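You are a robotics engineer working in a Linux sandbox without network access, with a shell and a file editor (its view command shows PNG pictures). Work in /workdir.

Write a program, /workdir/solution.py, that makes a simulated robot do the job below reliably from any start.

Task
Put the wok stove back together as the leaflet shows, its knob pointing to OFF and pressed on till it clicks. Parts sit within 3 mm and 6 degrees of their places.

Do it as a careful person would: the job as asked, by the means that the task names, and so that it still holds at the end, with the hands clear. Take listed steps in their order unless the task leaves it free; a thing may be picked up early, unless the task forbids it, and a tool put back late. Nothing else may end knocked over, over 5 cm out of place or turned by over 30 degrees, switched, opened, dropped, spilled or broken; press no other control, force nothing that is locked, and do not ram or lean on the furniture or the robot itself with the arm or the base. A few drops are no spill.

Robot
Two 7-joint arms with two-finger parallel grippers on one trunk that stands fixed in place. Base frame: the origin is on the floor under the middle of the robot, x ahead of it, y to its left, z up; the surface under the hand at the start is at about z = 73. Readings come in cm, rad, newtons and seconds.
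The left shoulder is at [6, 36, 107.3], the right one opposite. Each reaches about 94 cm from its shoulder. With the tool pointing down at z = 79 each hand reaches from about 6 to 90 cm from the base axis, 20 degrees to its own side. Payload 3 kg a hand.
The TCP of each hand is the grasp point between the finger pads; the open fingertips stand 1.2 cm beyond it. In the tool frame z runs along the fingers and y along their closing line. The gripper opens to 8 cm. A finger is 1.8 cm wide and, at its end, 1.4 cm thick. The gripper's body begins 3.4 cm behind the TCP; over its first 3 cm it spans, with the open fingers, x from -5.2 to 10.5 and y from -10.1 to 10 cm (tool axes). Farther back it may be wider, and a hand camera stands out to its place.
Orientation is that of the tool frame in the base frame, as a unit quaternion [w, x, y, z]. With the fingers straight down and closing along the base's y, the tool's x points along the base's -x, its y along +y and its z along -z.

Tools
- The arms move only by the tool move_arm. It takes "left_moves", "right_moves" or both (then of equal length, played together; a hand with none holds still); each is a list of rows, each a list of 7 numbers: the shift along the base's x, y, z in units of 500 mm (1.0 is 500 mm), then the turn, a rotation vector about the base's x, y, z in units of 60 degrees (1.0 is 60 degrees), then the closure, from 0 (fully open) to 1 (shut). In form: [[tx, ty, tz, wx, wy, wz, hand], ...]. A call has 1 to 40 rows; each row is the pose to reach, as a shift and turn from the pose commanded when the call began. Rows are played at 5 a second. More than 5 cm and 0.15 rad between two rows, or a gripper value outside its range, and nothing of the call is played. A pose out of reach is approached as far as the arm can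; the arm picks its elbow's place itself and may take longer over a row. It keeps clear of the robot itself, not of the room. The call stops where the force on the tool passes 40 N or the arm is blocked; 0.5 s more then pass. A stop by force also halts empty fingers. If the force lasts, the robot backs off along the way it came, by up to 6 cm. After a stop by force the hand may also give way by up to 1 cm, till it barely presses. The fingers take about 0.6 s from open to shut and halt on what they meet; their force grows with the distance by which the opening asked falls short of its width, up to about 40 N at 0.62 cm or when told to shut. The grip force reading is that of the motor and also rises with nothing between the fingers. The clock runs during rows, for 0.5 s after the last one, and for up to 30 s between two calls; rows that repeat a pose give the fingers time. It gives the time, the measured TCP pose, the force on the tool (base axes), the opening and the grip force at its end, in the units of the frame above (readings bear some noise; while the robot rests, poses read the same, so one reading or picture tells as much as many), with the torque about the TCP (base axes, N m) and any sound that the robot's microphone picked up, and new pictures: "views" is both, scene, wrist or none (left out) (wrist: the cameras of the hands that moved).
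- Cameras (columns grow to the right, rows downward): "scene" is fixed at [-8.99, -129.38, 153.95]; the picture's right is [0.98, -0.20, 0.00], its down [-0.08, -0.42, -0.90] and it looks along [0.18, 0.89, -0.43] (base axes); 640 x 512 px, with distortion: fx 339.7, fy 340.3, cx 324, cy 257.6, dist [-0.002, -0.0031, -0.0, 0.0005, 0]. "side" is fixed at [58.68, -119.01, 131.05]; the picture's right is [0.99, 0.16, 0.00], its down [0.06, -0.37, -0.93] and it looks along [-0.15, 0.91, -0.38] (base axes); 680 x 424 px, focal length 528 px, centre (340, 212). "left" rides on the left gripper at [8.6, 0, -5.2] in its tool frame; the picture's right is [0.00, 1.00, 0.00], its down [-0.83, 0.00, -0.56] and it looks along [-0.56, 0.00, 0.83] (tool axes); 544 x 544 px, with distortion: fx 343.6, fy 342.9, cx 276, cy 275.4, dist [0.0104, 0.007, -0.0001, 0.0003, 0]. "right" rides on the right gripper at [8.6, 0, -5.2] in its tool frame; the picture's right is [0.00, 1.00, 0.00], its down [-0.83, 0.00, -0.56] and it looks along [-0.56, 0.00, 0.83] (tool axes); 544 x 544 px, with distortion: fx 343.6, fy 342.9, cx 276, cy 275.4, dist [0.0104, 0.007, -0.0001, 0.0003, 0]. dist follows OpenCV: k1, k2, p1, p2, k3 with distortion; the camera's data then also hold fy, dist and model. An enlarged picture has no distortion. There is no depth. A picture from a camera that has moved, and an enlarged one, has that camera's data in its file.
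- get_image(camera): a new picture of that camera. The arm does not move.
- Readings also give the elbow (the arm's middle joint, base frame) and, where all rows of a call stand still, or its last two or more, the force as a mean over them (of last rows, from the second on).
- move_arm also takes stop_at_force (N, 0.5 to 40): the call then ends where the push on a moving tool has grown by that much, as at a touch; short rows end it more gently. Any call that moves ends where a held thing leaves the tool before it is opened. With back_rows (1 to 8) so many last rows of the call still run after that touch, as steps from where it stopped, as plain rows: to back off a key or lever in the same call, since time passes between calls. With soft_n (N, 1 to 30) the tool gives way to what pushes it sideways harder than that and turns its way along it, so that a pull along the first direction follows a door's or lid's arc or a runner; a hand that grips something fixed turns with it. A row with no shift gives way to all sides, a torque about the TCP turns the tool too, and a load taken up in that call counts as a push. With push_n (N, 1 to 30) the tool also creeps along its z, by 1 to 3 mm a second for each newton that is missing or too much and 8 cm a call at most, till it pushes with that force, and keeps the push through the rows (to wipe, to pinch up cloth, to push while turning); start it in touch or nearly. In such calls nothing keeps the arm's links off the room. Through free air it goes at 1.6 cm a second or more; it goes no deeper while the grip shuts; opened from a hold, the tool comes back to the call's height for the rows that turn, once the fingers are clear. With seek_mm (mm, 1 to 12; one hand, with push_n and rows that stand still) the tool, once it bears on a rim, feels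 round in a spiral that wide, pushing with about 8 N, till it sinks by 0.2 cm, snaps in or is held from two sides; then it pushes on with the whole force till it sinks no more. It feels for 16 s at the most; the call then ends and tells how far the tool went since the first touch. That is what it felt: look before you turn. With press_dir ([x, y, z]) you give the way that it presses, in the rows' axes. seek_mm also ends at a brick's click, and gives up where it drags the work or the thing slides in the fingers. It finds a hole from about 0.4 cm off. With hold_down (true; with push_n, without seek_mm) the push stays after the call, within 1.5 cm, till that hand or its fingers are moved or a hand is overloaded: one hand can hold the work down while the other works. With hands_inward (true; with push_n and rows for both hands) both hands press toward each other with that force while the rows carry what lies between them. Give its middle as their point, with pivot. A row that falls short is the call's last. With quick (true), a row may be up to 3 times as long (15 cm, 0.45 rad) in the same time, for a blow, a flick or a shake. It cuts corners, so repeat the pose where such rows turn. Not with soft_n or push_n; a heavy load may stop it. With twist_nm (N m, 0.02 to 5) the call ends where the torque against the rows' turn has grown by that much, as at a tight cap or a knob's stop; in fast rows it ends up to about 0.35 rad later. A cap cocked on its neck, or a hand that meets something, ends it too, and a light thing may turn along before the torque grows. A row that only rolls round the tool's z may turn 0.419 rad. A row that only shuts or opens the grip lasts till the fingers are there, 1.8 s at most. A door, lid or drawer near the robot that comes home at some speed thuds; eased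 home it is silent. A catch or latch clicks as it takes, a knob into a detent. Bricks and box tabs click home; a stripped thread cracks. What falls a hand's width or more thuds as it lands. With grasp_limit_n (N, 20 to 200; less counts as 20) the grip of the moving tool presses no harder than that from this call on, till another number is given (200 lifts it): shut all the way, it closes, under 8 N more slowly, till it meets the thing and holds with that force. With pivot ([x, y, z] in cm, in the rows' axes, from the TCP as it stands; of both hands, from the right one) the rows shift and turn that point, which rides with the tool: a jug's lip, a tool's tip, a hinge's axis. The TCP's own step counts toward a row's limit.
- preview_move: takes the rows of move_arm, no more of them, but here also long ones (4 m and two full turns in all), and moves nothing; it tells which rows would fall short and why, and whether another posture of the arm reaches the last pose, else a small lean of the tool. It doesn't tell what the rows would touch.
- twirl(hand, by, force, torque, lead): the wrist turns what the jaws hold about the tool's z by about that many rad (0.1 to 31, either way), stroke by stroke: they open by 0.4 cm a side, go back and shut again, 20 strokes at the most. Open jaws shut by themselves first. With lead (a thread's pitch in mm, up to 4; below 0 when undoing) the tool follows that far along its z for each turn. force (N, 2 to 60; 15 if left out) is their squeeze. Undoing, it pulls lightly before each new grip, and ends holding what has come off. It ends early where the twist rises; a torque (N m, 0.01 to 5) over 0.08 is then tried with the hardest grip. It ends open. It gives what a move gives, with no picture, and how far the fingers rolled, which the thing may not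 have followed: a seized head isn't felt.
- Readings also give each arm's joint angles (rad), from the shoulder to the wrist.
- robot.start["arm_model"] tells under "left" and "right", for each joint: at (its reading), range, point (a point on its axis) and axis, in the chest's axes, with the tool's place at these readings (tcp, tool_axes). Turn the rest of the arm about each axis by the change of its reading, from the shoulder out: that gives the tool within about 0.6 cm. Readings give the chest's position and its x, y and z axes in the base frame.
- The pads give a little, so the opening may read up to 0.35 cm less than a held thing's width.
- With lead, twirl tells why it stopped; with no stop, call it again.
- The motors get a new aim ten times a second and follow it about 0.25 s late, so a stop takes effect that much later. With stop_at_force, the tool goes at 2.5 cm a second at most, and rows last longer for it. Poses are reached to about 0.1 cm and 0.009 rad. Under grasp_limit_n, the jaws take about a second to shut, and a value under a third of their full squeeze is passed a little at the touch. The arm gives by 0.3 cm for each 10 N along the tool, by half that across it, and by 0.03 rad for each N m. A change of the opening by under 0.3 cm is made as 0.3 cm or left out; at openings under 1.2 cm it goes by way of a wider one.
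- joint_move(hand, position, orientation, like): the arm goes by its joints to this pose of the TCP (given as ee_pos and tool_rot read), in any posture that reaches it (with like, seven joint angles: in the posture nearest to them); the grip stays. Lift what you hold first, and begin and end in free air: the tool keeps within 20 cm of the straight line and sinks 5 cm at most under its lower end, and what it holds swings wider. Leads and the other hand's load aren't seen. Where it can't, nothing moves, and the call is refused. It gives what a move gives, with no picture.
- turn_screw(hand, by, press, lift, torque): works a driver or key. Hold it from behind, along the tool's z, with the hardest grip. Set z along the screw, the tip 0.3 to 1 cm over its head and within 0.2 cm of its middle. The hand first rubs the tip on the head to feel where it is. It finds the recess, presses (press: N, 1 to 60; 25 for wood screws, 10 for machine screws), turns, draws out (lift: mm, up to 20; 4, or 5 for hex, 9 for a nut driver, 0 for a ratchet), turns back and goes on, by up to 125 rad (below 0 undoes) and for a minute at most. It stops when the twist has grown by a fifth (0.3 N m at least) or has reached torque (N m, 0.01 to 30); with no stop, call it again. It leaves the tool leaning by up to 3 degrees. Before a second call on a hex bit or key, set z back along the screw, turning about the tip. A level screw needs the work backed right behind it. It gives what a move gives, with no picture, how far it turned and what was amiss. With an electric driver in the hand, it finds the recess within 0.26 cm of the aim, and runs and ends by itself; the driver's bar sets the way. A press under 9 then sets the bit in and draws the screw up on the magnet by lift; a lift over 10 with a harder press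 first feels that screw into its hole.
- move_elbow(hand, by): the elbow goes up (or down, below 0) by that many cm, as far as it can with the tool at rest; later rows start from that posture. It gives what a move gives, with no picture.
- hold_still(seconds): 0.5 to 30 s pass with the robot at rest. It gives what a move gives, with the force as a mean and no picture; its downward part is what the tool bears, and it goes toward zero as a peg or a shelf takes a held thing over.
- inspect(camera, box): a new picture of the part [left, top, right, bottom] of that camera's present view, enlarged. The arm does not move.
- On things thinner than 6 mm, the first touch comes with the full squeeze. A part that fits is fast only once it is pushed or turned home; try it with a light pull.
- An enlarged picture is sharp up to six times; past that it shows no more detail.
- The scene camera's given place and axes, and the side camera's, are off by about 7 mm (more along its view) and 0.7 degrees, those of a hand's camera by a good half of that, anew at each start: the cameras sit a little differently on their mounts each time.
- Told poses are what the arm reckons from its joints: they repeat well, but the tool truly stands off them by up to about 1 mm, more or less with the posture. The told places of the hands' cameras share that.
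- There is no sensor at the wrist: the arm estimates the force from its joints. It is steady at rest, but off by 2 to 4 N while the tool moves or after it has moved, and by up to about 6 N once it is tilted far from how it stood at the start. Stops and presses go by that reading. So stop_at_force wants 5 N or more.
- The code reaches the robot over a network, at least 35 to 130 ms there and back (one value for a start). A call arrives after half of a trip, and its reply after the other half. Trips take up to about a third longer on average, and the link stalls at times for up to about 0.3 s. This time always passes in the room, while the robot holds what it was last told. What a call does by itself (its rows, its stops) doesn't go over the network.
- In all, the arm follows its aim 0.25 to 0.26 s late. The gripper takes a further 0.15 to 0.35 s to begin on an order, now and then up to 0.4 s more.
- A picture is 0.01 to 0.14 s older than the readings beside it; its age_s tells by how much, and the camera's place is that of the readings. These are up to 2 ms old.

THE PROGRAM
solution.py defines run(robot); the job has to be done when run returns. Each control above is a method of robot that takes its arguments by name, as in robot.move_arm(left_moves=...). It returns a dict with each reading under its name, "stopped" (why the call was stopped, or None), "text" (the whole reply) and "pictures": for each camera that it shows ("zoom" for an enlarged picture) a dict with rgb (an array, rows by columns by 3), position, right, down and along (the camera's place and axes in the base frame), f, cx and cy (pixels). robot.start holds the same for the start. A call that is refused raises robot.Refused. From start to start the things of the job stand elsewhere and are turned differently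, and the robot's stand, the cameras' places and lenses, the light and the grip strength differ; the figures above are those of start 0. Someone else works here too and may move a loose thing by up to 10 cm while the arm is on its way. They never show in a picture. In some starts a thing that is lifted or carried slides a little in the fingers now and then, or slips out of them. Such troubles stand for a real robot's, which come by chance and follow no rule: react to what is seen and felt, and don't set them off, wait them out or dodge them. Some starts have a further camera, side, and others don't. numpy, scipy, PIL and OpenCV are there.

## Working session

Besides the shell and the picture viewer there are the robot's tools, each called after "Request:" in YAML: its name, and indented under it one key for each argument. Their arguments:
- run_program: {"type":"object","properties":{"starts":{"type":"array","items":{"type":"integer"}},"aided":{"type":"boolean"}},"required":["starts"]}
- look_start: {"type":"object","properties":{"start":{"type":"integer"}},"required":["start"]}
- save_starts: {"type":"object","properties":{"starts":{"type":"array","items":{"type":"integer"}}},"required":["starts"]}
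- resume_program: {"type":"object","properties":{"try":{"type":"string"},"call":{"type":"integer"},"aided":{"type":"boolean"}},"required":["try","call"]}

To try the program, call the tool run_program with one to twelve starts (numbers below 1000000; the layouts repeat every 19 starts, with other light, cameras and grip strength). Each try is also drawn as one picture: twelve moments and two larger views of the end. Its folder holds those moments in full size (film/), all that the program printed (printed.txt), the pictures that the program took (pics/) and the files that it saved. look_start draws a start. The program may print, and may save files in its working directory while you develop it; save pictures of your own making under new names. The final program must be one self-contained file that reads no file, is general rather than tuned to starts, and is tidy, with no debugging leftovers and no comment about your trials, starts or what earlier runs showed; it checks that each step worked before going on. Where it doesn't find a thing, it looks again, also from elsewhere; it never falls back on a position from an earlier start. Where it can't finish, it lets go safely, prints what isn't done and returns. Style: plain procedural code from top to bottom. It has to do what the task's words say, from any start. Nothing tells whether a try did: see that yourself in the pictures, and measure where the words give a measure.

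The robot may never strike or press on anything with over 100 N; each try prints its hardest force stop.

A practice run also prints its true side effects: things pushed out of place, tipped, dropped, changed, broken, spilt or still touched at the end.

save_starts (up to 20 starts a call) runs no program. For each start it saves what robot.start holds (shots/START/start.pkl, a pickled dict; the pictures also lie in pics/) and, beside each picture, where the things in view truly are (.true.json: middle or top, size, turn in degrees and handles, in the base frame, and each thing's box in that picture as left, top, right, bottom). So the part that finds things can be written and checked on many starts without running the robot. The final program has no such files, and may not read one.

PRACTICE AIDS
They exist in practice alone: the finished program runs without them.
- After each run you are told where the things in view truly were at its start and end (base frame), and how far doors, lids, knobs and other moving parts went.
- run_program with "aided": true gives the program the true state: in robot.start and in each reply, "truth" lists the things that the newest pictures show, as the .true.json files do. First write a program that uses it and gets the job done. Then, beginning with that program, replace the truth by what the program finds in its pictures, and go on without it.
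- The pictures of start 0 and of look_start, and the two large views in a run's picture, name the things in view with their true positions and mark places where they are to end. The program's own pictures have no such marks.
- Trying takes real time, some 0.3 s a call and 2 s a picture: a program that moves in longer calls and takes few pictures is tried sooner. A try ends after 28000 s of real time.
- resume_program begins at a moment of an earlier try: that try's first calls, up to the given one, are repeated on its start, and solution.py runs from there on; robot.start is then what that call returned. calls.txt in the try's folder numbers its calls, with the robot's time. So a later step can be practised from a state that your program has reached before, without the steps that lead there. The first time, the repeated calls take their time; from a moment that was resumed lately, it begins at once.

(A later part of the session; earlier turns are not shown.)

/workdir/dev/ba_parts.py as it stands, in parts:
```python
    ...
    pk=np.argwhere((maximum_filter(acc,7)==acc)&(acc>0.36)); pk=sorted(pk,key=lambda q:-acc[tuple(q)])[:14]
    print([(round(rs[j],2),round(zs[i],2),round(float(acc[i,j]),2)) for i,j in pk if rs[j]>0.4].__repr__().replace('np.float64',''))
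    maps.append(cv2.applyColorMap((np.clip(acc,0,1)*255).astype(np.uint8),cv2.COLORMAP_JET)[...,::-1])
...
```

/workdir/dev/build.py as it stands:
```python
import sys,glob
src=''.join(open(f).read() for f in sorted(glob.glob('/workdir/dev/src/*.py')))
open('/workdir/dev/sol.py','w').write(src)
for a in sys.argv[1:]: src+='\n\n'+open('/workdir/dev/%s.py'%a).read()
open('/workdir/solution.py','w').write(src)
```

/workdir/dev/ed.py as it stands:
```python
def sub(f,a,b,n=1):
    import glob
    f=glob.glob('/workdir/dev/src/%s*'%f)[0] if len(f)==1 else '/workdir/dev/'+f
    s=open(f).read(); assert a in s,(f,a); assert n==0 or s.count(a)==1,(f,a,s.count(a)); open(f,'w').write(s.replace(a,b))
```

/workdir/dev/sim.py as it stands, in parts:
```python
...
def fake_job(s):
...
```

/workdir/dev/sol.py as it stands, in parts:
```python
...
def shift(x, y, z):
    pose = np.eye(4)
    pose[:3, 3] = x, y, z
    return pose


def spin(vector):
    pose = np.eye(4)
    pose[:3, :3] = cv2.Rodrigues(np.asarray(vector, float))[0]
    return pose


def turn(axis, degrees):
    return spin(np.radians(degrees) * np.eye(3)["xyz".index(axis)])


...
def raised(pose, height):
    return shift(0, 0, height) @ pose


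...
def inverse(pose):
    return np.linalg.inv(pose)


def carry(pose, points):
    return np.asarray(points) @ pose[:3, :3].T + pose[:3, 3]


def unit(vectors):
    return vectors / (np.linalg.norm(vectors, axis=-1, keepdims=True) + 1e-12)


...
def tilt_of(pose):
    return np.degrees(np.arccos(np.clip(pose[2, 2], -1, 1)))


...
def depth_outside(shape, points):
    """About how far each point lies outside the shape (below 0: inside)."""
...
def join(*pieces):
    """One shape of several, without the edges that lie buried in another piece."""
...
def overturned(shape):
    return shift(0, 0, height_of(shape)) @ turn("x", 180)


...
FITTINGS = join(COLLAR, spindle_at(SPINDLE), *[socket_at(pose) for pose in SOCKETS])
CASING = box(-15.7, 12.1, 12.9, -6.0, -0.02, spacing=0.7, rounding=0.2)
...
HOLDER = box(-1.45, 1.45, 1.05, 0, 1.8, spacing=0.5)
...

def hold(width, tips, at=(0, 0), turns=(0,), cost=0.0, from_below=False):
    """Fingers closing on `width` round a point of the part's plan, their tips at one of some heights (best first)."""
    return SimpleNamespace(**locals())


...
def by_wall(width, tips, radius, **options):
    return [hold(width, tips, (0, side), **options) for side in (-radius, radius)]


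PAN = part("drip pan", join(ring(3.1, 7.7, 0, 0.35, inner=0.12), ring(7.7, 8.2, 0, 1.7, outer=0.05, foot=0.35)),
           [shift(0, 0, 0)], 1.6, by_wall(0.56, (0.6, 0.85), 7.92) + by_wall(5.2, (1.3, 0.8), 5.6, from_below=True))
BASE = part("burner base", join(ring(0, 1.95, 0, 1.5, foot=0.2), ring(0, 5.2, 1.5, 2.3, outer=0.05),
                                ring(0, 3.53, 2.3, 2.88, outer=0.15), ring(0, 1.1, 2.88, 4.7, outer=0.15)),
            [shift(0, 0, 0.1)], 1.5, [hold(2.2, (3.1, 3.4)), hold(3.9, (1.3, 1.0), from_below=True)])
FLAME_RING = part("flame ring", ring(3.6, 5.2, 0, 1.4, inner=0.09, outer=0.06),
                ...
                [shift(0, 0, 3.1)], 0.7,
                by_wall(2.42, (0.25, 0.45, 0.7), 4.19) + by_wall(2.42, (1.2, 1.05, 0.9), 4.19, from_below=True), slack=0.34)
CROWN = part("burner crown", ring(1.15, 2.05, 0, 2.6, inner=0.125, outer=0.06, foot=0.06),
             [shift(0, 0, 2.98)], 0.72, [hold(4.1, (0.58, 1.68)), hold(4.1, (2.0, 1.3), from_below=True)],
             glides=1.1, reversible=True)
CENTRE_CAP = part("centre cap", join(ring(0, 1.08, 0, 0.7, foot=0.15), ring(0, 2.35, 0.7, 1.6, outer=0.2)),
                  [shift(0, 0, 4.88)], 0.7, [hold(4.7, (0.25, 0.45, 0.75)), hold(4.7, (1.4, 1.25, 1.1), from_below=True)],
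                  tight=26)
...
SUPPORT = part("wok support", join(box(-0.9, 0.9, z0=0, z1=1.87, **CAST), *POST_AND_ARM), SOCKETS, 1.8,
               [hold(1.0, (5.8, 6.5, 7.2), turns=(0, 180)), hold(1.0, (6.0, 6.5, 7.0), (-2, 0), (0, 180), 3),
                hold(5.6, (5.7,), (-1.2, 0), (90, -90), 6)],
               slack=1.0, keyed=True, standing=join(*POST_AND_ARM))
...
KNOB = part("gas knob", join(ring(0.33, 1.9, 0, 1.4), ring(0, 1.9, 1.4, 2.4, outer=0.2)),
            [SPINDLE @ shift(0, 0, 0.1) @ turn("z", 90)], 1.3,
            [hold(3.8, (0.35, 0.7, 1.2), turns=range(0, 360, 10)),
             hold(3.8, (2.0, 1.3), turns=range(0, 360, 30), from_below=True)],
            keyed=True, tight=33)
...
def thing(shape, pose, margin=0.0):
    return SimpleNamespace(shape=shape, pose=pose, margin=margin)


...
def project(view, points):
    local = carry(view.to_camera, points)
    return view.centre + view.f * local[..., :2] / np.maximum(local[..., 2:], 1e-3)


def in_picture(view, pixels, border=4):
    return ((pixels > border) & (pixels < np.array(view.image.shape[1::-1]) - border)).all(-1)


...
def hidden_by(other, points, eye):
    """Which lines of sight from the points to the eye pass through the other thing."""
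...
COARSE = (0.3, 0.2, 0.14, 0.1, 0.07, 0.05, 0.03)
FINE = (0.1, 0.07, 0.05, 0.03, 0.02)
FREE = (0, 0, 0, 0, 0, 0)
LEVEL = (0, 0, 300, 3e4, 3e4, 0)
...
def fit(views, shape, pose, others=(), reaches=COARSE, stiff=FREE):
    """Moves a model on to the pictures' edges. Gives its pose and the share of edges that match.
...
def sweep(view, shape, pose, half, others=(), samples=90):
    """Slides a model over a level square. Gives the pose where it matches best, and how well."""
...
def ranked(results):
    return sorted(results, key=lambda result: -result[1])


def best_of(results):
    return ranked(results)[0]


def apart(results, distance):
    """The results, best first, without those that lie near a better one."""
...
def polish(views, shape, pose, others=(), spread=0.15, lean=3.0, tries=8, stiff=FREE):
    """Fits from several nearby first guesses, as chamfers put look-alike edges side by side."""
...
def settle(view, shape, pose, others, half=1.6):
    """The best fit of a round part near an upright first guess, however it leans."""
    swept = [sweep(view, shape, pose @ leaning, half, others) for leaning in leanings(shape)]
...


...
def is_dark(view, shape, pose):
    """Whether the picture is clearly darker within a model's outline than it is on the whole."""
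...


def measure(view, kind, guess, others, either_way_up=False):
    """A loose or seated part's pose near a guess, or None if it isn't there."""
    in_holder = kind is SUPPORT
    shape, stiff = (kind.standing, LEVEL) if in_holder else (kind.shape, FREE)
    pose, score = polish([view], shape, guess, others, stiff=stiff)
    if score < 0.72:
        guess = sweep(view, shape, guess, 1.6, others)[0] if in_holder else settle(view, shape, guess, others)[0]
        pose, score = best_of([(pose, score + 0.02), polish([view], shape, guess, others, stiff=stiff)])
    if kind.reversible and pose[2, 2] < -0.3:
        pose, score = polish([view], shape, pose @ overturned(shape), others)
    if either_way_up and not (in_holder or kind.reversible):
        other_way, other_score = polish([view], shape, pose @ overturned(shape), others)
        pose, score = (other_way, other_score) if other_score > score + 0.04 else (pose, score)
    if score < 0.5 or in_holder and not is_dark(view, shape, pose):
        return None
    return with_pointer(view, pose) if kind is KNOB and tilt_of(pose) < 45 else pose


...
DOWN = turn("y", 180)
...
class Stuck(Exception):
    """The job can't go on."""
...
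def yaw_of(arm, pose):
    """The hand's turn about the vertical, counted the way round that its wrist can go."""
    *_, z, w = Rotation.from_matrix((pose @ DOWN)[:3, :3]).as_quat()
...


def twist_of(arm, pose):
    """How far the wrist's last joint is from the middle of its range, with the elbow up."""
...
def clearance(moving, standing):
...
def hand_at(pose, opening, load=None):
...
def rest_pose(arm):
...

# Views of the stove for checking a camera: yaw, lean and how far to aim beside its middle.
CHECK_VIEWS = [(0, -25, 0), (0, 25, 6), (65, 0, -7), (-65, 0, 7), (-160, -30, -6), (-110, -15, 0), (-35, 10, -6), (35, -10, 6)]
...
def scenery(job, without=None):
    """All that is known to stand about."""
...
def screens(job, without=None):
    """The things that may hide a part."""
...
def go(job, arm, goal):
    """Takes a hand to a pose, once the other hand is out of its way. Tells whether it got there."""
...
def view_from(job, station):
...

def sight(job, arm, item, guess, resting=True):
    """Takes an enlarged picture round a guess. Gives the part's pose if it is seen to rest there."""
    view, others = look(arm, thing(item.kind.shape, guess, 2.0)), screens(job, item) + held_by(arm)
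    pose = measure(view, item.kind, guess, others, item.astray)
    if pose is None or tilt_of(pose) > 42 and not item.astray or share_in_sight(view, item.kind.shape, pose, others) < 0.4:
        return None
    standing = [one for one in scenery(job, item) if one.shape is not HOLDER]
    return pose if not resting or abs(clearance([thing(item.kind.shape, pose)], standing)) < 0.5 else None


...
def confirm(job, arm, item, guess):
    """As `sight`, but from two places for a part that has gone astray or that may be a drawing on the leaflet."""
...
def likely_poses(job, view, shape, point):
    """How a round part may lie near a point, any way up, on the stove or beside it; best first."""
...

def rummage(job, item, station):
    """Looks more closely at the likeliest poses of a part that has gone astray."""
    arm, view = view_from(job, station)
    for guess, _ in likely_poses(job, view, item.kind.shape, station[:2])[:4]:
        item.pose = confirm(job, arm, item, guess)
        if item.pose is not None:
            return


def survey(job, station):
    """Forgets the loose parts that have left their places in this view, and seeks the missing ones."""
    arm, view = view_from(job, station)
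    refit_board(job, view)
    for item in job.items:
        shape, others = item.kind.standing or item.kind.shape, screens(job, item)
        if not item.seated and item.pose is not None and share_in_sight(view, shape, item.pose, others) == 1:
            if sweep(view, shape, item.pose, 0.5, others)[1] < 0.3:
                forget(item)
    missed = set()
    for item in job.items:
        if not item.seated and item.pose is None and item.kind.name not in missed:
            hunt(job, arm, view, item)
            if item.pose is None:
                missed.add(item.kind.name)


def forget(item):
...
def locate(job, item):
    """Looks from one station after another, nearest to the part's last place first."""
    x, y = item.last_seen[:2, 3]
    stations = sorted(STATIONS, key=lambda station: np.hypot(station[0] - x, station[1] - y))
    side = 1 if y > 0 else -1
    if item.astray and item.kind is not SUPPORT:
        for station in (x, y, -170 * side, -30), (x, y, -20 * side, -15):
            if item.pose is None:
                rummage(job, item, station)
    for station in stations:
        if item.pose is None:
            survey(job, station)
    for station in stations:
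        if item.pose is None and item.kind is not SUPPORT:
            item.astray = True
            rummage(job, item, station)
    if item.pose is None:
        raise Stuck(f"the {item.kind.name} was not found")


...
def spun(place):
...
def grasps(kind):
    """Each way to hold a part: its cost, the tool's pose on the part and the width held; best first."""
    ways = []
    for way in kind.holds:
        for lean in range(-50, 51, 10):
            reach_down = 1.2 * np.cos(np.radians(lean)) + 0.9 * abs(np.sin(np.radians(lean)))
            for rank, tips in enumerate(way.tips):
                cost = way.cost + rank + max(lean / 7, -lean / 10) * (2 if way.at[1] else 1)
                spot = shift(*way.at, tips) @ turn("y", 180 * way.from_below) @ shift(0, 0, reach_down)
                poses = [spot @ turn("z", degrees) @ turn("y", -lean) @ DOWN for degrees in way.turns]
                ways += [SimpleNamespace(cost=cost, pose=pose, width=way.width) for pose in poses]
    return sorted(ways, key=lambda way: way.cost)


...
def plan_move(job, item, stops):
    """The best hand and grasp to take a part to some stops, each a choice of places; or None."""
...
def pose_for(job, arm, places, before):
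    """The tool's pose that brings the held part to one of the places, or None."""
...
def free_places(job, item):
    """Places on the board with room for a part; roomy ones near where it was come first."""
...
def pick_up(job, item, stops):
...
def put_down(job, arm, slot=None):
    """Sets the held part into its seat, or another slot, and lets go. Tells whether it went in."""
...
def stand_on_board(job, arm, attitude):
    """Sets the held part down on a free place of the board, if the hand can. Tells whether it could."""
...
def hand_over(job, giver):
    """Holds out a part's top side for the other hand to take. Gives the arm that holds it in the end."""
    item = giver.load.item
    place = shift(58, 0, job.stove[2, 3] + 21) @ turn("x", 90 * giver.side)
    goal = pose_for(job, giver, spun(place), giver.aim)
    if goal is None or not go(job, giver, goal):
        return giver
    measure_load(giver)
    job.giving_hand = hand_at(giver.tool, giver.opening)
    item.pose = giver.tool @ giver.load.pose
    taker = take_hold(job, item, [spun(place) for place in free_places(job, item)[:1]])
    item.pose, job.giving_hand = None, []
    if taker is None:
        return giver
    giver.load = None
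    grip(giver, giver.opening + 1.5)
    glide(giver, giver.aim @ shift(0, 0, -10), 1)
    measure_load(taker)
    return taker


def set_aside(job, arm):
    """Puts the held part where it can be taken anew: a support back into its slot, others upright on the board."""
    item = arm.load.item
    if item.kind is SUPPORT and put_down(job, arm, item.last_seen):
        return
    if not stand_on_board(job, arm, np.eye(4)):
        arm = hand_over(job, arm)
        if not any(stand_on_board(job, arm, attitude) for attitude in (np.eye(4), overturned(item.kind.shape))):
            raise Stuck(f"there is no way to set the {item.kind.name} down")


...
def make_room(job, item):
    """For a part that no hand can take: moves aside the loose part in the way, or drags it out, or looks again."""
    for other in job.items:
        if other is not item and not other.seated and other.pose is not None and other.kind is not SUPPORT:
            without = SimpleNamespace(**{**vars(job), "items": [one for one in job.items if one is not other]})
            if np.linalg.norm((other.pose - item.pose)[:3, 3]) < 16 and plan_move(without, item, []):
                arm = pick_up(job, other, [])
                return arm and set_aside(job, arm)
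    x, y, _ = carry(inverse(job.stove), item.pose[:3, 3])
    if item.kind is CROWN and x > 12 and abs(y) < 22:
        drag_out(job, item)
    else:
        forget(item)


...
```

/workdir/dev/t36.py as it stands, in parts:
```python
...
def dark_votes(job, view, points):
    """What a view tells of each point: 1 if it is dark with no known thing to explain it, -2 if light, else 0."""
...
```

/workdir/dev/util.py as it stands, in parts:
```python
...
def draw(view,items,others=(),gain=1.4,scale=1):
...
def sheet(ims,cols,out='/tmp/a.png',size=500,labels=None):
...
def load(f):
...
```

View /tmp/a.png

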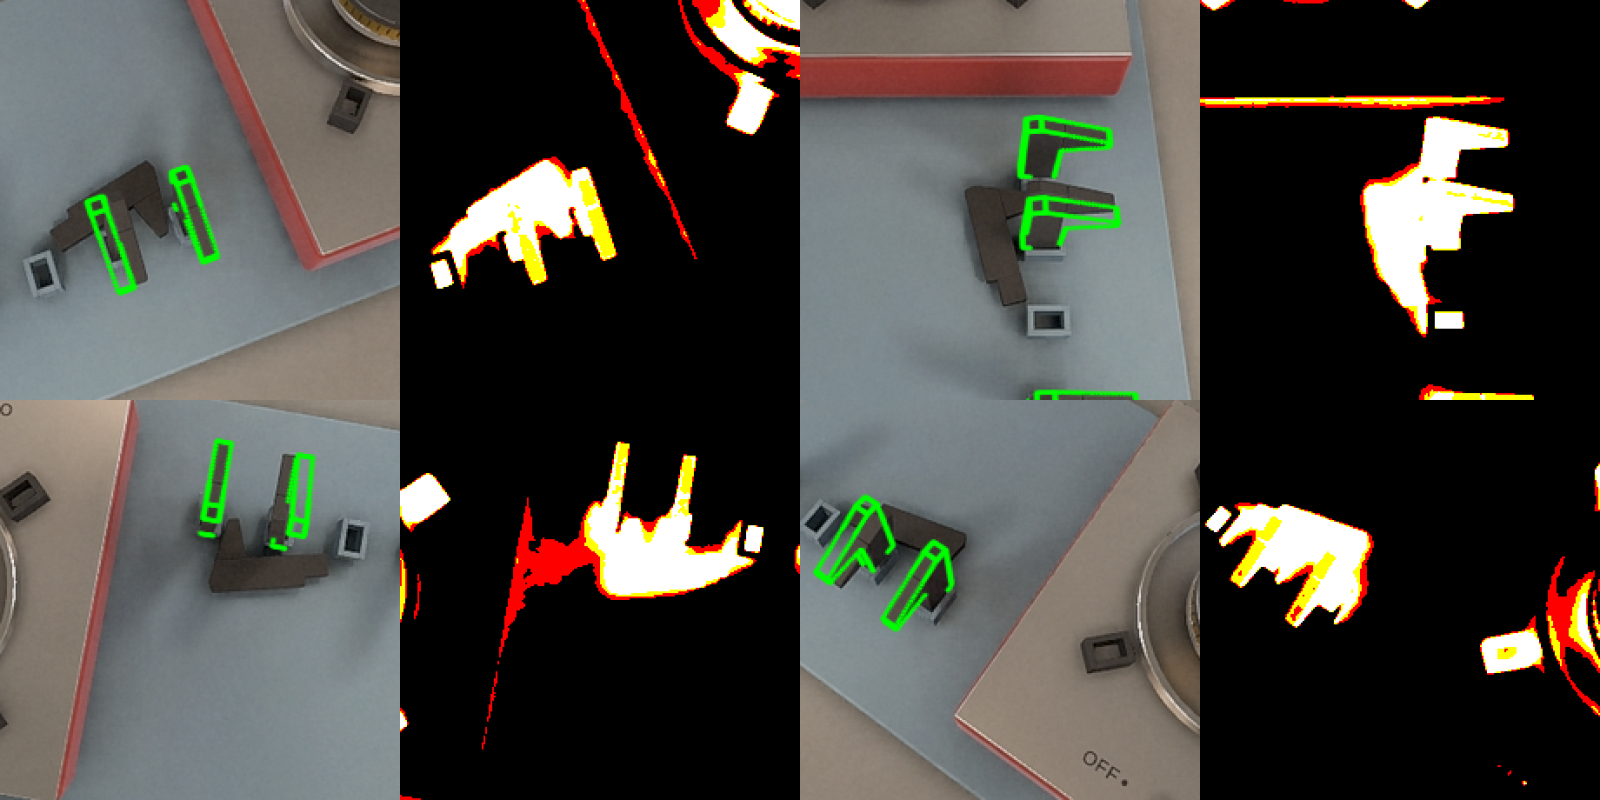

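```bash
cd /workdir/dev; python3 - <<'E'
from ed import sub
# holds
sub('a','''def hold(width, tips, at=(0, 0), turns=(0,), cost=0.0, from_below=False):
    """Fingers closing on `width` round a point of the part's plan, their tips at one of some heights (best first)."""
''','''BELOW = turn("y", 180)


def hold(width, tips, at=(0, 0), turns=(0,), cost=0.0, side=np.eye(4)):
    """Fingers closing on `width` round a point of the part's plan, their tips at one of some heights (best first).

    Plan and heights are in the part's axes turned by `side`, whose z points to where the hand comes from.
    """
''')
sub('a','by_wall(5.2, (1.3, 0.8), 5.6, from_below=True)','by_wall(5.2, (-1.3, -0.8), 5.6, side=BELOW)')
sub('a','hold(3.9, (1.3, 1.0), from_below=True)','hold(3.9, (-1.3, -1.0), side=BELOW)')
sub('a','by_wall(2.42, (1.2, 1.05, 0.9), 4.19, from_below=True)','by_wall(2.42, (-1.2, -1.05, -0.9), 4.19, side=BELOW)')
sub('a','hold(4.1, (2.0, 1.3), from_below=True)','hold(4.1, (-2.0, -1.3), side=BELOW)')
sub('a','hold(4.7, (1.4, 1.25, 1.1), from_below=True)','hold(4.7, (-1.4, -1.25, -1.1), side=BELOW)')
sub('a','hold(3.8, (2.0, 1.3), turns=range(0, 360, 30), from_below=True)','hold(3.8, (-2.0, -1.3), turns=range(0, 360, 30), side=BELOW)')
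sub('a','''    return [hold(width, tips, (0, side), **options) for side in (-radius, radius)]
''','''    return [hold(width, tips, (0, y), **options) for y in (-radius, radius)]


def by_post(height, cost):
    """Holds on a fallen support's post: by its edges if it lies flat, by its faces if it lies on an edge."""
    return [hold(2.5, (-0.35, -0.1), (0.35, height), (90, -90), cost, turn("x", 90)),
            hold(2.5, (-0.35, -0.1), (0.35, -height), (90, -90), cost, turn("x", -90)),
            hold(1.0, (-0.7, 0.0), (-height, 0), (0, 180), cost, turn("y", 90)),
            hold(1.0, (-1.4, -0.7), (height, 0), (0, 180), cost, turn("y", -90))]
''')
sub('a','''                hold(5.6, (5.7,), (-1.2, 0), (90, -90), 6)],''','''                hold(5.6, (5.7,), (-1.2, 0), (90, -90), 6), *by_post(3.3, 16), *by_post(4.8, 18),
                hold(1.0, (-3.2,), turns=(0, 180), cost=16, side=BELOW)],''')
sub('f','''spot = shift(*way.at, tips) @ turn("y", 180 * way.from_below) @ shift(0, 0, reach_down)''','''spot = way.side @ shift(*way.at, tips + reach_down)''')
# measure
sub('c','''def measure(view, kind, guess, others, either_way_up=False):
    """A loose or seated part's pose near a guess, or None if it isn't there."""
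    in_holder = kind is SUPPORT
    shape, stiff = (kind.standing, LEVEL) if in_holder else (kind.shape, FREE)
    pose, score = polish([view], shape, guess, others, stiff=stiff)
    if score < 0.72:
        guess = sweep(view, shape, guess, 1.6, others)[0] if in_holder else settle(view, shape, guess, others)[0]
''','''def measure(view, kind, guess, others, astray=False):
    """A loose or seated part's pose near a guess, or None if it isn't there. A part gone astray may lie any way up."""
    is_round = kind is not SUPPORT
    shape, stiff = (kind.shape, FREE) if is_round or astray else (kind.standing, LEVEL)
    pose, score = polish([view], shape, guess, others, stiff=stiff)
    if score < 0.72:
        guess = settle(view, shape, guess, others)[0] if is_round else sweep(view, shape, guess, 1.6, others)[0]
''')
sub('c','if either_way_up and not (in_holder or kind.reversible):','if astray and is_round and not kind.reversible:')
sub('c','if score < 0.5 or in_holder and not is_dark(view, shape, pose):','if score < 0.5 or not (is_round or is_dark(view, shape, pose)):')
sub('c','''def measure(view, kind''','''def dark_votes(view, points, casing, known):
    """What a view tells of each point: 1 if it is dark with no known thing to explain that, -2 if light, else 0."""
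    light, eye, pixels = view.image.max(2), view.camera[:3, 3], project(view, points)
    seen = np.flatnonzero(in_picture(view, pixels) & ~hidden_by(casing, points, eye))
    columns, rows = pixels[seen].round().astype(int).T
    votes = np.zeros(len(points))
    votes[seen] = np.where(light[rows, columns] < 0.75 * np.median(light), 1, -2)
    for one in known + view.in_front:
        dark = np.flatnonzero(votes > 0)
        votes[dark[hidden_by(thing(one.shape, one.pose, 0.25), 2 * points[dark] - eye, eye)]] = 0
    return votes


def filling_poses(shape, votes, corner, cell):
    """Poses of a flat shape that take up well voted cells of a grid, by many random walks; best first."""
    chance = np.random.default_rng(0)
    body = np.mgrid[-10:10:0.8, 0:1, 0.5:10:0.9].reshape(3, -1).T
    body = body[depth_outside(shape, body) < -0.15]
    middle = body.mean(0)
    likely = corner + cell * (np.argwhere(votes >= min(3, votes.max())) + 0.5)
    states, best = np.hstack([chance.choice(likely, 4000), chance.normal(0, 0.5, (4000, 4))]), np.full(4000, -np.inf)
    for step in np.geomspace(1.2, 0.1, 60):
        tried = states + step * chance.normal(0, [1, 1, 1, 0.17, 0.17, 0.17, 0.17], states.shape)
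        tried[:, 3:] = unit(tried[:, 3:])
        points = tried[:, None, :3] + (body - middle) @ Rotation.from_quat(tried[:, 3:]).inv().as_matrix()
        score = votes.take(np.ravel_multi_index(((points - corner) / cell).astype(int).T, votes.shape, "clip")).mean(0)
        states[score >= best], best = tried[score >= best], np.maximum(score, best)
    poses = [shift(*state[:3]) @ spin(Rotation.from_quat(state[3:]).as_rotvec()) @ shift(*-middle) for state in states]
    return apart(ranked(zip(poses, best))[:1500], 0.5)


def measure(view, kind''')
# finding
sub('e','''    standing = [one for one in scenery(job, item) if one.shape is not HOLDER]
    return pose if not resting or abs(clearance([thing(item.kind.shape, pose)], standing)) < 0.5 else None
''','''    return pose if not resting or is_resting(job, item, pose) else None
''')
sub('e','''def sight(job, arm''','''def is_resting(job, item, pose):
    """Whether a part would touch something there, and not reach into anything but a holder."""
    part_there, standing = [thing(item.kind.shape, pose)], scenery(job, item)
    solid = [one for one in standing if one.shape is not HOLDER]
    return clearance(part_there, standing) < 0.5 and clearance(part_there, solid) > -0.5


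def sight(job, arm''')
sub('e','''def survey(job, station):''','''def seek_fallen(job, item, x, y):
    """Looks from four sides for the room that a fallen support's dark body takes up near a point."""
    views = [view_from(job, (x, y, yaw * np.sign(y), lean))[1] for yaw, lean in ALL_ROUND]
    shape, reaches = SUPPORT.shape, (0.5, 0.4) + COARSE
    for other in job.items:
        if other.kind is SUPPORT and other.pose is not None and not other.seated:
            knocked, score = fit(views, shape, other.pose, screens(job, other), (1.0, 0.7) + reaches)
            if score > 0.5 and tilt_of(inverse(other.pose) @ knocked) > 3:
                other.pose, other.astray = knocked, True
    corner, size = np.array([x - 20, y - 20, job.board[2, 3] - 2]), (80, 80, 40)
    cells = corner + 0.5 * (np.indices(size).reshape(3, -1).T + 0.5)
    known = [thing(FITTINGS, job.stove)] + [one for one in screens(job)[1:] if one.shape is not HOLDER]
    votes = sum(dark_votes(view, cells, thing(CASING, job.stove), known) for view in views).clip(-1, None)
    for one in scenery(job):
        votes[depth_outside(one.shape, carry(inverse(one.pose), cells)) < 0] = -3
    guesses = filling_poses(shape, votes.reshape(size), corner, 0.5)[:60]
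    fits = ranked(fit(views, shape, guess, screens(job), reaches) for guess, _ in guesses)
    item.pose = next((pose for pose, score in fits if score > 0.56 and is_resting(job, item, pose)), None)


def survey(job, station):''')
sub('e','''# Views of the stove for''','''# Yaws and leans for seeing a point on the left from all round.
ALL_ROUND = [(35, -15), (-20, -15), (-90, -10), (-170, -30)]

# Views of the stove for''')
sub('e','''    side = 1 if y > 0 else -1
    if item.astray and item.kind is not SUPPORT:
        for station in (x, y, -170 * side, -30), (x, y, -20 * side, -15):
            if item.pose is None:
                rummage(job, item, station)
    for station in stations:
        if item.pose is None:
            survey(job, station)
    for station in stations:
        if item.pose is None and item.kind is not SUPPORT:
            item.astray = True
            rummage(job, item, station)
''','''    if item.astray and item.pose is None:
        rummage(job, item, x, y)
    for station in stations:
        if item.pose is None:
            survey(job, station)
    for station in [(x, y)] + stations:
        if item.pose is None:
            item.astray = True
            rummage(job, item, *station[:2])
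''')
sub('e','''def rummage(job, item, station):
    """Looks more closely at the likeliest poses of a part that has gone astray."""
    arm, view = view_from(job, station)
    for guess, _ in likely_poses(job, view, item.kind.shape, station[:2])[:4]:
        item.pose = confirm(job, arm, item, guess)
        if item.pose is not None:
            return


''','')
sub('e','''def survey(job, station):''','''def rummage(job, item, x, y):
    """Seeks a part that has gone astray near a point, looking more closely at its likeliest poses."""
    if item.kind is SUPPORT:
        return seek_fallen(job, item, x, y)
    for yaw, lean in ALL_ROUND[::-2]:
        arm, view = view_from(job, (x, y, yaw * np.sign(y), lean))
        for guess, _ in likely_poses(job, view, item.kind.shape, (x, y))[:4]:
            item.pose = confirm(job, arm, item, guess)
            if item.pose is not None:
                return


def survey(job, station):''')
E
python3 build.py; cat > t37.py <<'E'
from sim import *
ims=[];labs=[];out=[]
for d in sorted(glob.glob('../runs/05[023]*')):
    s=int(d.split('start')[1]); known=[]
    for k in range(1,5):
        fs=sorted(glob.glob(d+'/*fall%d.pkl'%k))
        if not fs: continue
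        ws=[load(f) for f in fs]; w=ws[0]
        job=fake_job(s%19); job.stove,job.board=w.stove,w.board
        for it in job.items[:6]: it.seated=True
        job.holders=[o.pose for o in w.others if o.shape is HOLDER]
        sup=[o.pose for o in w.others if o.shape is SUPPORT.shape and o.pose[2,3]>0]+known
        item=job.items[6]; item.pose=None; item.astray=True
        for it,p in zip(job.items[7:10],sup+[None]*3): it.pose=p
        job.items[10].pose=[o.pose for o in w.others if o.shape is KNOB.shape][0]
        it_=iter(ws); sol.view_from=lambda j,st:(None,next(it_).view)
        t=time.time(); seek_fallen(job,item,*w.station[:2])
        print(s,k,'%.0fs'%(time.time()-t),None if item.pose is None else '%s t%.0f'%(carry(item.pose,[-1.2,0,4.6]).round(1),tilt_of(item.pose)),[round(tilt_of(i.pose)) for i in job.items[7:10] if i.astray],flush=True)
        if item.pose is not None: known.append(item.pose); out.append((s,k,job.stove,job.board,job.holders,[i.pose for i in job.items[6:11]]))
pickle.dump(out,open('fallen.pkl','wb'))
E
OMP_NUM_THREADS=1 python3 t37.py
```

```text
109 1 8s None []
126 1 7s [58.5 17.4 78.9] t1 []
126 2 7s [66.6 15.5 74.8] t91 []
126 3 7s [57.3 33.5 79.1] t21 []
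126 4 8s [58.3 23.4 78.8] t9 []
104 1 8s [68.7 27.2 74.8] t90 []
104 2 8s [56.7 33.7 76.6] t78 []
104 3 9s [58.6 23.2 78.3] t31 []
104 4 8s None []
110 1 8s [64.8 12.7 78.5] t25 [5]
110 2 8s None []
110 3 8s [58.6 28.9 78.8] t6 []
110 4 8s [60.1 17.  76.2] t71 []
115 1 8s [63.6 22.4 78.7] t0 []
119 1 7s [67.1 21.2 79.1] t29 []
119 2 8s [82.3 12.6 85.9] t0 []
119 3 8s [65.5 29.7 75.5] t103 [6]
128 1 8s [73.  18.8 74.6] t91 []
128 2 8s [68.2 24.1 74.5] t91 []
128 3 8s [58.7 15.8 78.7] t1 []
128 4 8s [41.4  9.1 73.3] t88 []
```

```bash
cd /workdir/dev; cat > t38.py <<'E'
from sim import *
d=glob.glob('../runs/050*')[0]; ws=[load(f) for f in sorted(glob.glob(d+'/*fall1.pkl'))]; w=ws[0]; views=[x.view for x in ws]
for o in w.others:
    if o.shape is SUPPORT.shape:
        rest=[p for p in w.others[2:] if p is not o]
        print(o.pose[:3,3],['%.2f t%.0f'%(s,tilt_of(p)) for p,s in [fit(views,o.shape,o.pose,rest,FINE)]+[fit(views,o.shape,o.pose@turn('x',a),rest,(0.5,0.4)+COARSE) for a in(0,-8,8)]])
for o in w.others:
    if o.shape is SUPPORT.shape and abs(o.pose[1,3]-23)<1: me=o
rest=[p for p in w.others[2:] if p is not me]
p,s=fit(views,me.shape,me.pose@turn('x',8),rest,(0.5,0.4)+COARSE); rest.append(thing(me.shape,p))
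r=ranked(fit(views,me.shape,shift(61.9,22.4,74.7)@turn('z',h)@turn('x',f)@shift(1.2,0,-4.6),rest,(0.5,0.4)+COARSE) for h in range(0,360,10) for f in(90,-90))[0]; print(r[1],r[0][:3,3])
sheet([draw(v,[(me.shape,p),(me.shape,r[0])],rest)[170:400,160:390].copy() for v in views],4,size=400)
E
OMP_NUM_THREADS=1 python3 t38.py
```

```text
[59.73 22.88 74.2 ] ['0.39 t6', '0.36 t3', '0.26 t11', '0.68 t8']
[59.71 33.88 74.2 ] ['0.76 t1', '0.76 t1', '0.44 t9', '0.40 t8']
[59.72 17.39 74.2 ] ['0.78 t1', '0.78 t1', '0.45 t8', '0.45 t8']
0.754755631057072 [61.94 26.99 74.75]
```

View /tmp/a.png

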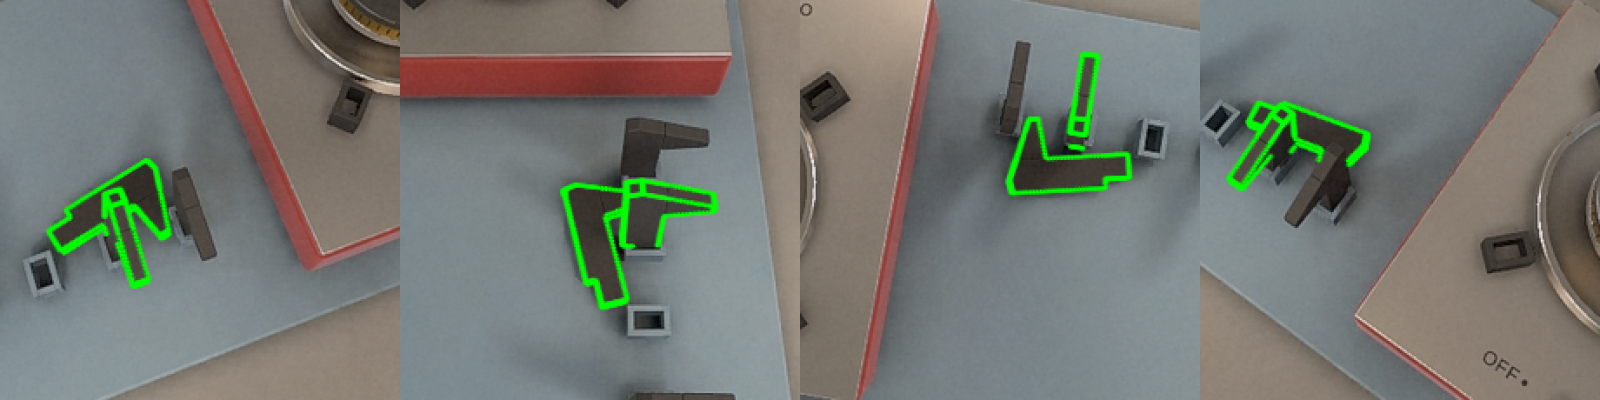

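```bash
cd /workdir/dev; python3 - <<'E'
from ed import sub
sub('e','''            knocked, score = fit(views, shape, other.pose, screens(job, other), (1.0, 0.7) + reaches)
''','''            askew = [other.pose @ turn(axis, degrees) for axis in "xy" for degrees in (-8, 0, 8)]
            knocked, score = best_of(fit(views, shape, guess, screens(job, other), reaches) for guess in askew)
''')
E
python3 build.py; OMP_NUM_THREADS=1 python3 t37.py | grep "None\|^109"; cat > t39.py <<'E'
from sim import *
def setup(rec):
    s,k,stove,board,holders,poses=rec
    job=fake_job(s%19); job.stove,job.board,job.holders=stove,board,holders
    for it in job.items[:6]: it.seated=True
    for it,p in zip(job.items[6:11],poses): it.pose=p
    for a in job.arms: a.stove=stove; a.aim=a.tool=rest_pose(a)
    return job
def desc(job,item,p):
    return 'None' if p is None else '%s w%.1f cost %.1f at %s vert %.0f'%(p.arm.hand,p.width,p.cost,p.grasp[:3,3].round(1),tilt_of(item.pose@p.grasp@DOWN))
if __name__=='__main__':
  for rec in pickle.load(open('fallen.pkl','rb')):
    job=setup(rec); item=job.items[6]; t=time.time()
    a=plan_move(job,item,[]); b=a and plan_move(job,item,[[job.stove@item.seat]])
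    # as the last one: the others seated
    for it in job.items[7:10]: it.seated=True
    c=plan_move(job,item,[])
    print(rec[:2],'t%.0f'%tilt_of(item.pose),'| any:',desc(job,item,a),'| seat:',desc(job,item,b),'| last:',c and round(c.cost,1),'%.0fs'%(time.time()-t),flush=True)
E
OMP_NUM_THREADS=1 python3 t39.py
```

```text
109 1 9s None [8]
104 4 9s None []
110 2 9s None []
(126, 1) t1 | any: left w1.0 cost 0.0 at [0. 0. 7.] vert 1 | seat: right w1.0 cost 1.6 at [0. 0. 7.] vert 1 | last: 3.1 0s
(126, 2) t91 | any: None | seat: None | last: 24.9 1s
(126, 3) t21 | any: left w1.0 cost 0.0 at [-0. -0.  7.] vert 21 | seat: left w1.0 cost 5.8 at [-2.  -0.   7.3] vert 31 | last: 0.0 1s
(126, 4) t9 | any: left w1.0 cost 3.0 at [-0.  -0.   8.5] vert 10 | seat: left w1.0 cost 7.6 at [-2.  -0.   8.3] vert 17 | last: 0.0 1s
(104, 1) t90 | any: None | seat: None | last: 19.1 1s
(104, 2) t78 | any: left w1.0 cost 4.1 at [-0.  0.  7.] vert 78 | seat: right w1.0 cost 21.7 at [-0.  -0.   8.4] vert 78 | last: 4.1 1s
(104, 3) t31 | any: left w2.5 cost 21.9 at [0.4 1.  4.8] vert 50 | seat: None | last: 19.4 5s
(110, 1) t25 | any: left w2.5 cost 24.6 at [0.4 1.1 3.3] vert 25 | seat: None | last: 18.3 5s
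(110, 3) t6 | any: left w1.0 cost 1.1 at [0.  0.  7.7] vert 6 | seat: left w1.0 cost 4.1 at [0.  0.  7.2] vert 21 | last: 0.0 0s
(110, 4) t71 | any: left w1.0 cost 17.6 at [0.5 0.  3.3] vert 19 | seat: None | last: 17.6 3s
(115, 1) t0 | any: left w1.0 cost 0.0 at [ 0. -0.  7.] vert 0 | seat: left w1.0 cost 5.1 at [0.  0.  7.2] vert 20 | last: 2.6 1s
(119, 1) t29 | any: left w1.0 cost 2.0 at [0.  0.  7.2] vert 18 | seat: None | last: 2.0 3s
(119, 2) t0 | any: left w1.0 cost 2.8 at [0.  0.  7.1] vert 10 | seat: left w1.0 cost 12.3 at [-2.  0.  8.] vert 30 | last: 2.9 1s
(119, 3) t103 | any: None | seat: None | last: None 2s
(128, 1) t91 | any: None | seat: None | last: None 2s
(128, 2) t91 | any: None | seat: None | last: 17.5 1s
(128, 3) t1 | any: left w1.0 cost 0.1 at [0. 0. 7.] vert 1 | seat: right w1.0 cost 1.2 at [0. 0. 7.] vert 1 | last: 2.9 0s
(128, 4) t88 | any: right w2.5 cost 19.3 at [0.4 1.2 3.3] vert 8 | seat: None | last: 19.3 4s
```

```bash
cd /workdir/dev; python3 - <<'E'
from ed import sub
sub('g','''    place = shift(58, 0, job.stove[2, 3] + 21) @ turn("x", 90 * giver.side)
''','''    place = shift(58, 0, job.stove[2, 3] + 21) @ turn("x", (45 if item.kind is SUPPORT else 90) * giver.side)
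''')
sub('g','''def set_aside(job, arm):
    """Puts the held part where it can be taken anew: a support back into its slot, others upright on the board."""
    item = arm.load.item
    if item.kind is SUPPORT and put_down(job, arm, item.last_seen):
        return
    if not stand_on_board(job, arm, np.eye(4)):
        arm = hand_over(job, arm)
        if not any(stand_on_board(job, arm, attitude) for attitude in (np.eye(4), overturned(item.kind.shape))):
            raise Stuck(f"there is no way to set the {item.kind.name} down")
''','''def set_upright(job, arm):
    """Puts a held support into a free holder, or another part on the board. Tells whether the hand could."""
    item = arm.load.item
    if item.kind is not SUPPORT:
        return stand_on_board(job, arm, np.eye(4))
    solid = [one for one in screens(job) if one.shape is not HOLDER]
    holders = sorted(job.holders, key=lambda holder: np.linalg.norm((holder - item.last_seen)[:2, 3]))
    slots = [holder @ turn("z", degrees) for degrees in (0, 180) for holder in holders]
    return any(put_down(job, arm, slot) for slot in slots if clearance([thing(SUPPORT.shape, slot)], solid) > 0.3)


def set_aside(job, arm):
    """Puts the held part where it can be taken anew; upright if either hand can, else as it is best let go."""
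    kind = arm.load.item.kind
    if not set_upright(job, arm):
        arm = hand_over(job, arm)
        attitudes = [shift(0, 0, 0.5) @ turn("x", 90), shift(0, 0, 0.5) @ turn("x", -90), np.eye(4)] if kind is SUPPORT else [overturned(kind.shape)]
        if not (set_upright(job, arm) or any(stand_on_board(job, arm, attitude) for attitude in attitudes)):
            raise Stuck(f"there is no way to set the {kind.name} down")
''')
sub('g','''    """For a part that no hand can take: moves aside the loose part in the way, or drags it out, or looks again."""
    for other in job.items:
        if other is not item and not other.seated and other.pose is not None and other.kind is not SUPPORT:
            without = SimpleNamespace(**{**vars(job), "items": [one for one in job.items if one is not other]})
            if np.linalg.norm((other.pose - item.pose)[:3, 3]) < 16 and plan_move(without, item, []):
                arm = pick_up(job, other, [])
                return arm and set_aside(job, arm)
''','''    """For a part that no hand can take: takes its like instead, clears the way to it, drags it out or looks again."""
    for other in [one for one in job.items if one is not item and not one.seated and one.pose is not None]:
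        without = SimpleNamespace(**{**vars(job), "items": [one for one in job.items if one is not other]})
        if other.kind is item.kind and plan_move(job, other, []):
            item.pose, item.astray, other.pose, other.astray = other.pose, other.astray, item.pose, item.astray
            return
        near = np.linalg.norm((other.pose - item.pose)[:3, 3]) < 16
        if near and other.kind is not SUPPORT and plan_move(without, item, []):
            arm = pick_up(job, other, [])
            return arm and set_aside(job, arm)
''')
E
python3 build.py; cat > t40.py <<'E'
from t39 import *
for rec in pickle.load(open('fallen.pkl','rb')):
    job=setup(rec); item=job.items[6]
    a=plan_move(job,item,[[job.stove@item.seat]])
    if a: continue
    a=plan_move(job,item,[])
    if not a:
        for it in job.items[7:10]: it.seated=True
        a=plan_move(job,item,[])
    if not a: continue
    g=a.arm; g.aim=g.tool=raised(item.pose@a.grasp,3); g.opening=a.width; g.load=SimpleNamespace(item=item,pose=inverse(a.grasp),width=a.width); forget(item)
    def slots(arm):
        solid=[o for o in screens(job) if o.shape is not HOLDER]
        return ''.join('.' if clearance([thing(SUPPORT.shape,s)],solid)<0.3 else 'n' if pose_for(job,arm,[s],arm.aim) is None else 'Y' for s in [h@turn('z',d) for d in(0,180) for h in job.holders])
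    line_='%s %s w%.1f at %s z%s direct %s'%(rec[:2],g.hand,a.width,a.grasp[:3,3].round(1),a.grasp[:3,2].round(1),slots(g))
    place=shift(58,0,job.stove[2,3]+21)@turn('x',45*g.side); goal=pose_for(job,g,spun(place),g.aim)
    if goal is None: print(line_,'no giver pose'); continue
    g.aim=g.tool=goal; job.giving_hand=hand_at(goal,g.opening); item.pose=goal@g.load.pose
    p=plan_move(job,item,[spun(pl) for pl in free_places(job,item)[:1]]); line_+=' | giver vert %.0f yaw %.0f | %s'%(tilt_of(goal@DOWN),yaw_of(g,goal),desc(job,item,p))
    if p:
        line_+=' yaw %.0f tw %.0f'%(yaw_of(p.arm,item.pose@p.grasp),twist_of(p.arm,item.pose@p.grasp))
        job.giving_hand=[]; t=p.arm; t.aim=item.pose@p.grasp; t.load=SimpleNamespace(item=item,pose=inverse(p.grasp),width=p.width); item.pose=None; g.load=None; line_+=' '+slots(t)
    print(line_,flush=True)
E
OMP_NUM_THREADS=1 python3 t40.py
```

```text
(126, 2) left w2.5 at [0.3 1.3 3.3] z[ 0.  -0.9  0.3] direct nnnnnnnn | giver vert 65 yaw -90 | None
(104, 1) left w2.5 at [0.3 1.1 3.3] z[-0. -1.  0.] direct nnnnnnnn | giver vert 47 yaw -84 | None
(104, 3) left w2.5 at [0.4 1.  4.8] z[ 0.  -1.  -0.2] direct n.n.n.n. | giver vert 43 yaw 75 | None
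(110, 1) left w2.5 at [0.4 1.1 3.3] z[-0.  -0.8 -0.6] direct n...n... | giver vert 5 yaw -90 | None
(110, 4) left w1.0 at [0.5 0.  3.3] z[-1.  0. -0.] direct nn.nnn.n | giver vert 52 yaw 77 | None
(119, 1) left w1.0 at [0.  0.  7.2] z[-0.3  0.  -0.9] direct Y...Y... | giver vert 48 yaw -188 | None
(128, 2) left w2.5 at [ 0.3 -1.1  3.3] z[0. 1. 0.] direct nnnnnnnn | giver vert 47 yaw -84 | None
(128, 4) right w2.5 at [0.4 1.2 3.3] z[-0.  -1.  -0.2] direct nnnnnnnn | giver vert 43 yaw 75 | left w1.0 cost 9.5 at [0.  0.  7.3] vert 38 yaw -40 tw 22 YYnYYYnY
```

```bash
cd /workdir/dev; sed -i 's/p=plan_move(job,item,\[spun(pl) for pl in free_places(job,item)\[:1\]\])/p=plan_move(job,item,[]); print([(round(strain(a,item.pose@w.pose,a.aim),1),round(clearance(hand_at(item.pose@w.pose,2.3),job.giving_hand),2)) for a in job.arms if not a.load for w in grasps(SUPPORT)[:6]])/' t40.py; OMP_NUM_THREADS=1 python3 t40.py | sed 's/np.float64//g'
```

```text
[((0.0), (1.24)), ((2.4), (1.24)), ((0.0), (1.13)), ((2.4), (1.24)), ((0.0), (1.94)), ((2.3), (1.94))]
(126, 2) left w2.5 at [0.3 1.3 3.3] z[ 0.  -0.9  0.3] direct nnnnnnnn | giver vert 65 yaw -90 | right w1.0 cost 0.0 at [0. 0. 7.] vert 45 yaw 0 tw -42 YnnYYnnY
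[((0.1), (1.4)), (inf, (1.4)), ((0.1), (1.12)), (inf, (1.12)), ((0.1), (1.4)), (inf, (1.4))]
(104, 1) left w2.5 at [0.3 1.1 3.3] z[-0. -1.  0.] direct nnnnnnnn | giver vert 47 yaw -84 | right w1.0 cost 0.1 at [0. 0. 7.] vert 45 yaw 15 tw -27 nnnnnnnn
[((0.2), (-3.12)), ((1.0), (-3.12)), ((0.2), (-2.96)), ((1.0), (-3.04)), ((0.2), (-3.03)), ((1.0), (-3.03))]
(104, 3) left w2.5 at [0.4 1.  4.8] z[ 0.  -1.  -0.2] direct n.n.n.n. | giver vert 43 yaw 75 | right w1.0 cost 11.2 at [-2.   0.   8.5] vert 38 yaw 140 tw 78 n.Y.n.n.
[((0.0), (-2.52)), ((2.4), (-2.52)), ((0.0), (-2.67)), ((2.4), (-2.74)), ((0.0), (-2.35)), ((2.3), (-2.35))]
(110, 1) left w2.5 at [0.4 1.1 3.3] z[-0.  -0.8 -0.6] direct n...n... | giver vert 5 yaw -90 | right w5.6 cost 13.5 at [-1.2  0.   7.1] vert 65 yaw 90 tw 67 Y...n...
[((0.4), (-0.4)), (inf, (-1.05)), ((0.4), (-1.5)), (inf, (-0.73)), ((0.4), (-0.4)), (inf, (-0.65))]
(110, 4) left w1.0 at [0.5 0.  3.3] z[-1.  0. -0.] direct nn.nnn.n | giver vert 52 yaw 77 | right w1.0 cost 3.4 at [-2.   0.   7.2] vert 45 yaw 60 tw 20 YY.nYn.n
[((2.4), (-2.99)), ((0.0), (-1.6)), ((2.4), (-1.7)), ((0.0), (-1.36)), ((2.3), (-2.95)), ((0.0), (-1.8))]
(119, 1) left w1.0 at [0.  0.  7.2] z[-0.3  0.  -0.9] direct Y...Y... | giver vert 48 yaw -188 | right w2.5 cost 29.2 at [ 0.4 -1.1  3.3] vert 85 yaw 90 tw 24 n...n...
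[(inf, (1.4)), ((0.1), (1.4)), (inf, (1.12)), ((0.1), (1.12)), (inf, (1.4)), ((0.1), (1.4))]
(128, 2) left w2.5 at [ 0.3 -1.1  3.3] z[0. 1. 0.] direct nnnnnnnn | giver vert 47 yaw -84 | right w1.0 cost 0.1 at [0. 0. 7.] vert 45 yaw 15 tw -27 nnYYnnYY
[(inf, (0.06)), ((0.2), (0.04)), (inf, (0.06)), ((0.2), (0.19)), (inf, (0.57)), ((0.2), (0.57))]
(128, 4) right w2.5 at [0.4 1.2 3.3] z[-0.  -1.  -0.2] direct nnnnnnnn | giver vert 43 yaw 75 | left w1.0 cost 2.2 at [0.  0.  8.4] vert 45 yaw -30 tw 12 YYnYYYnY
```

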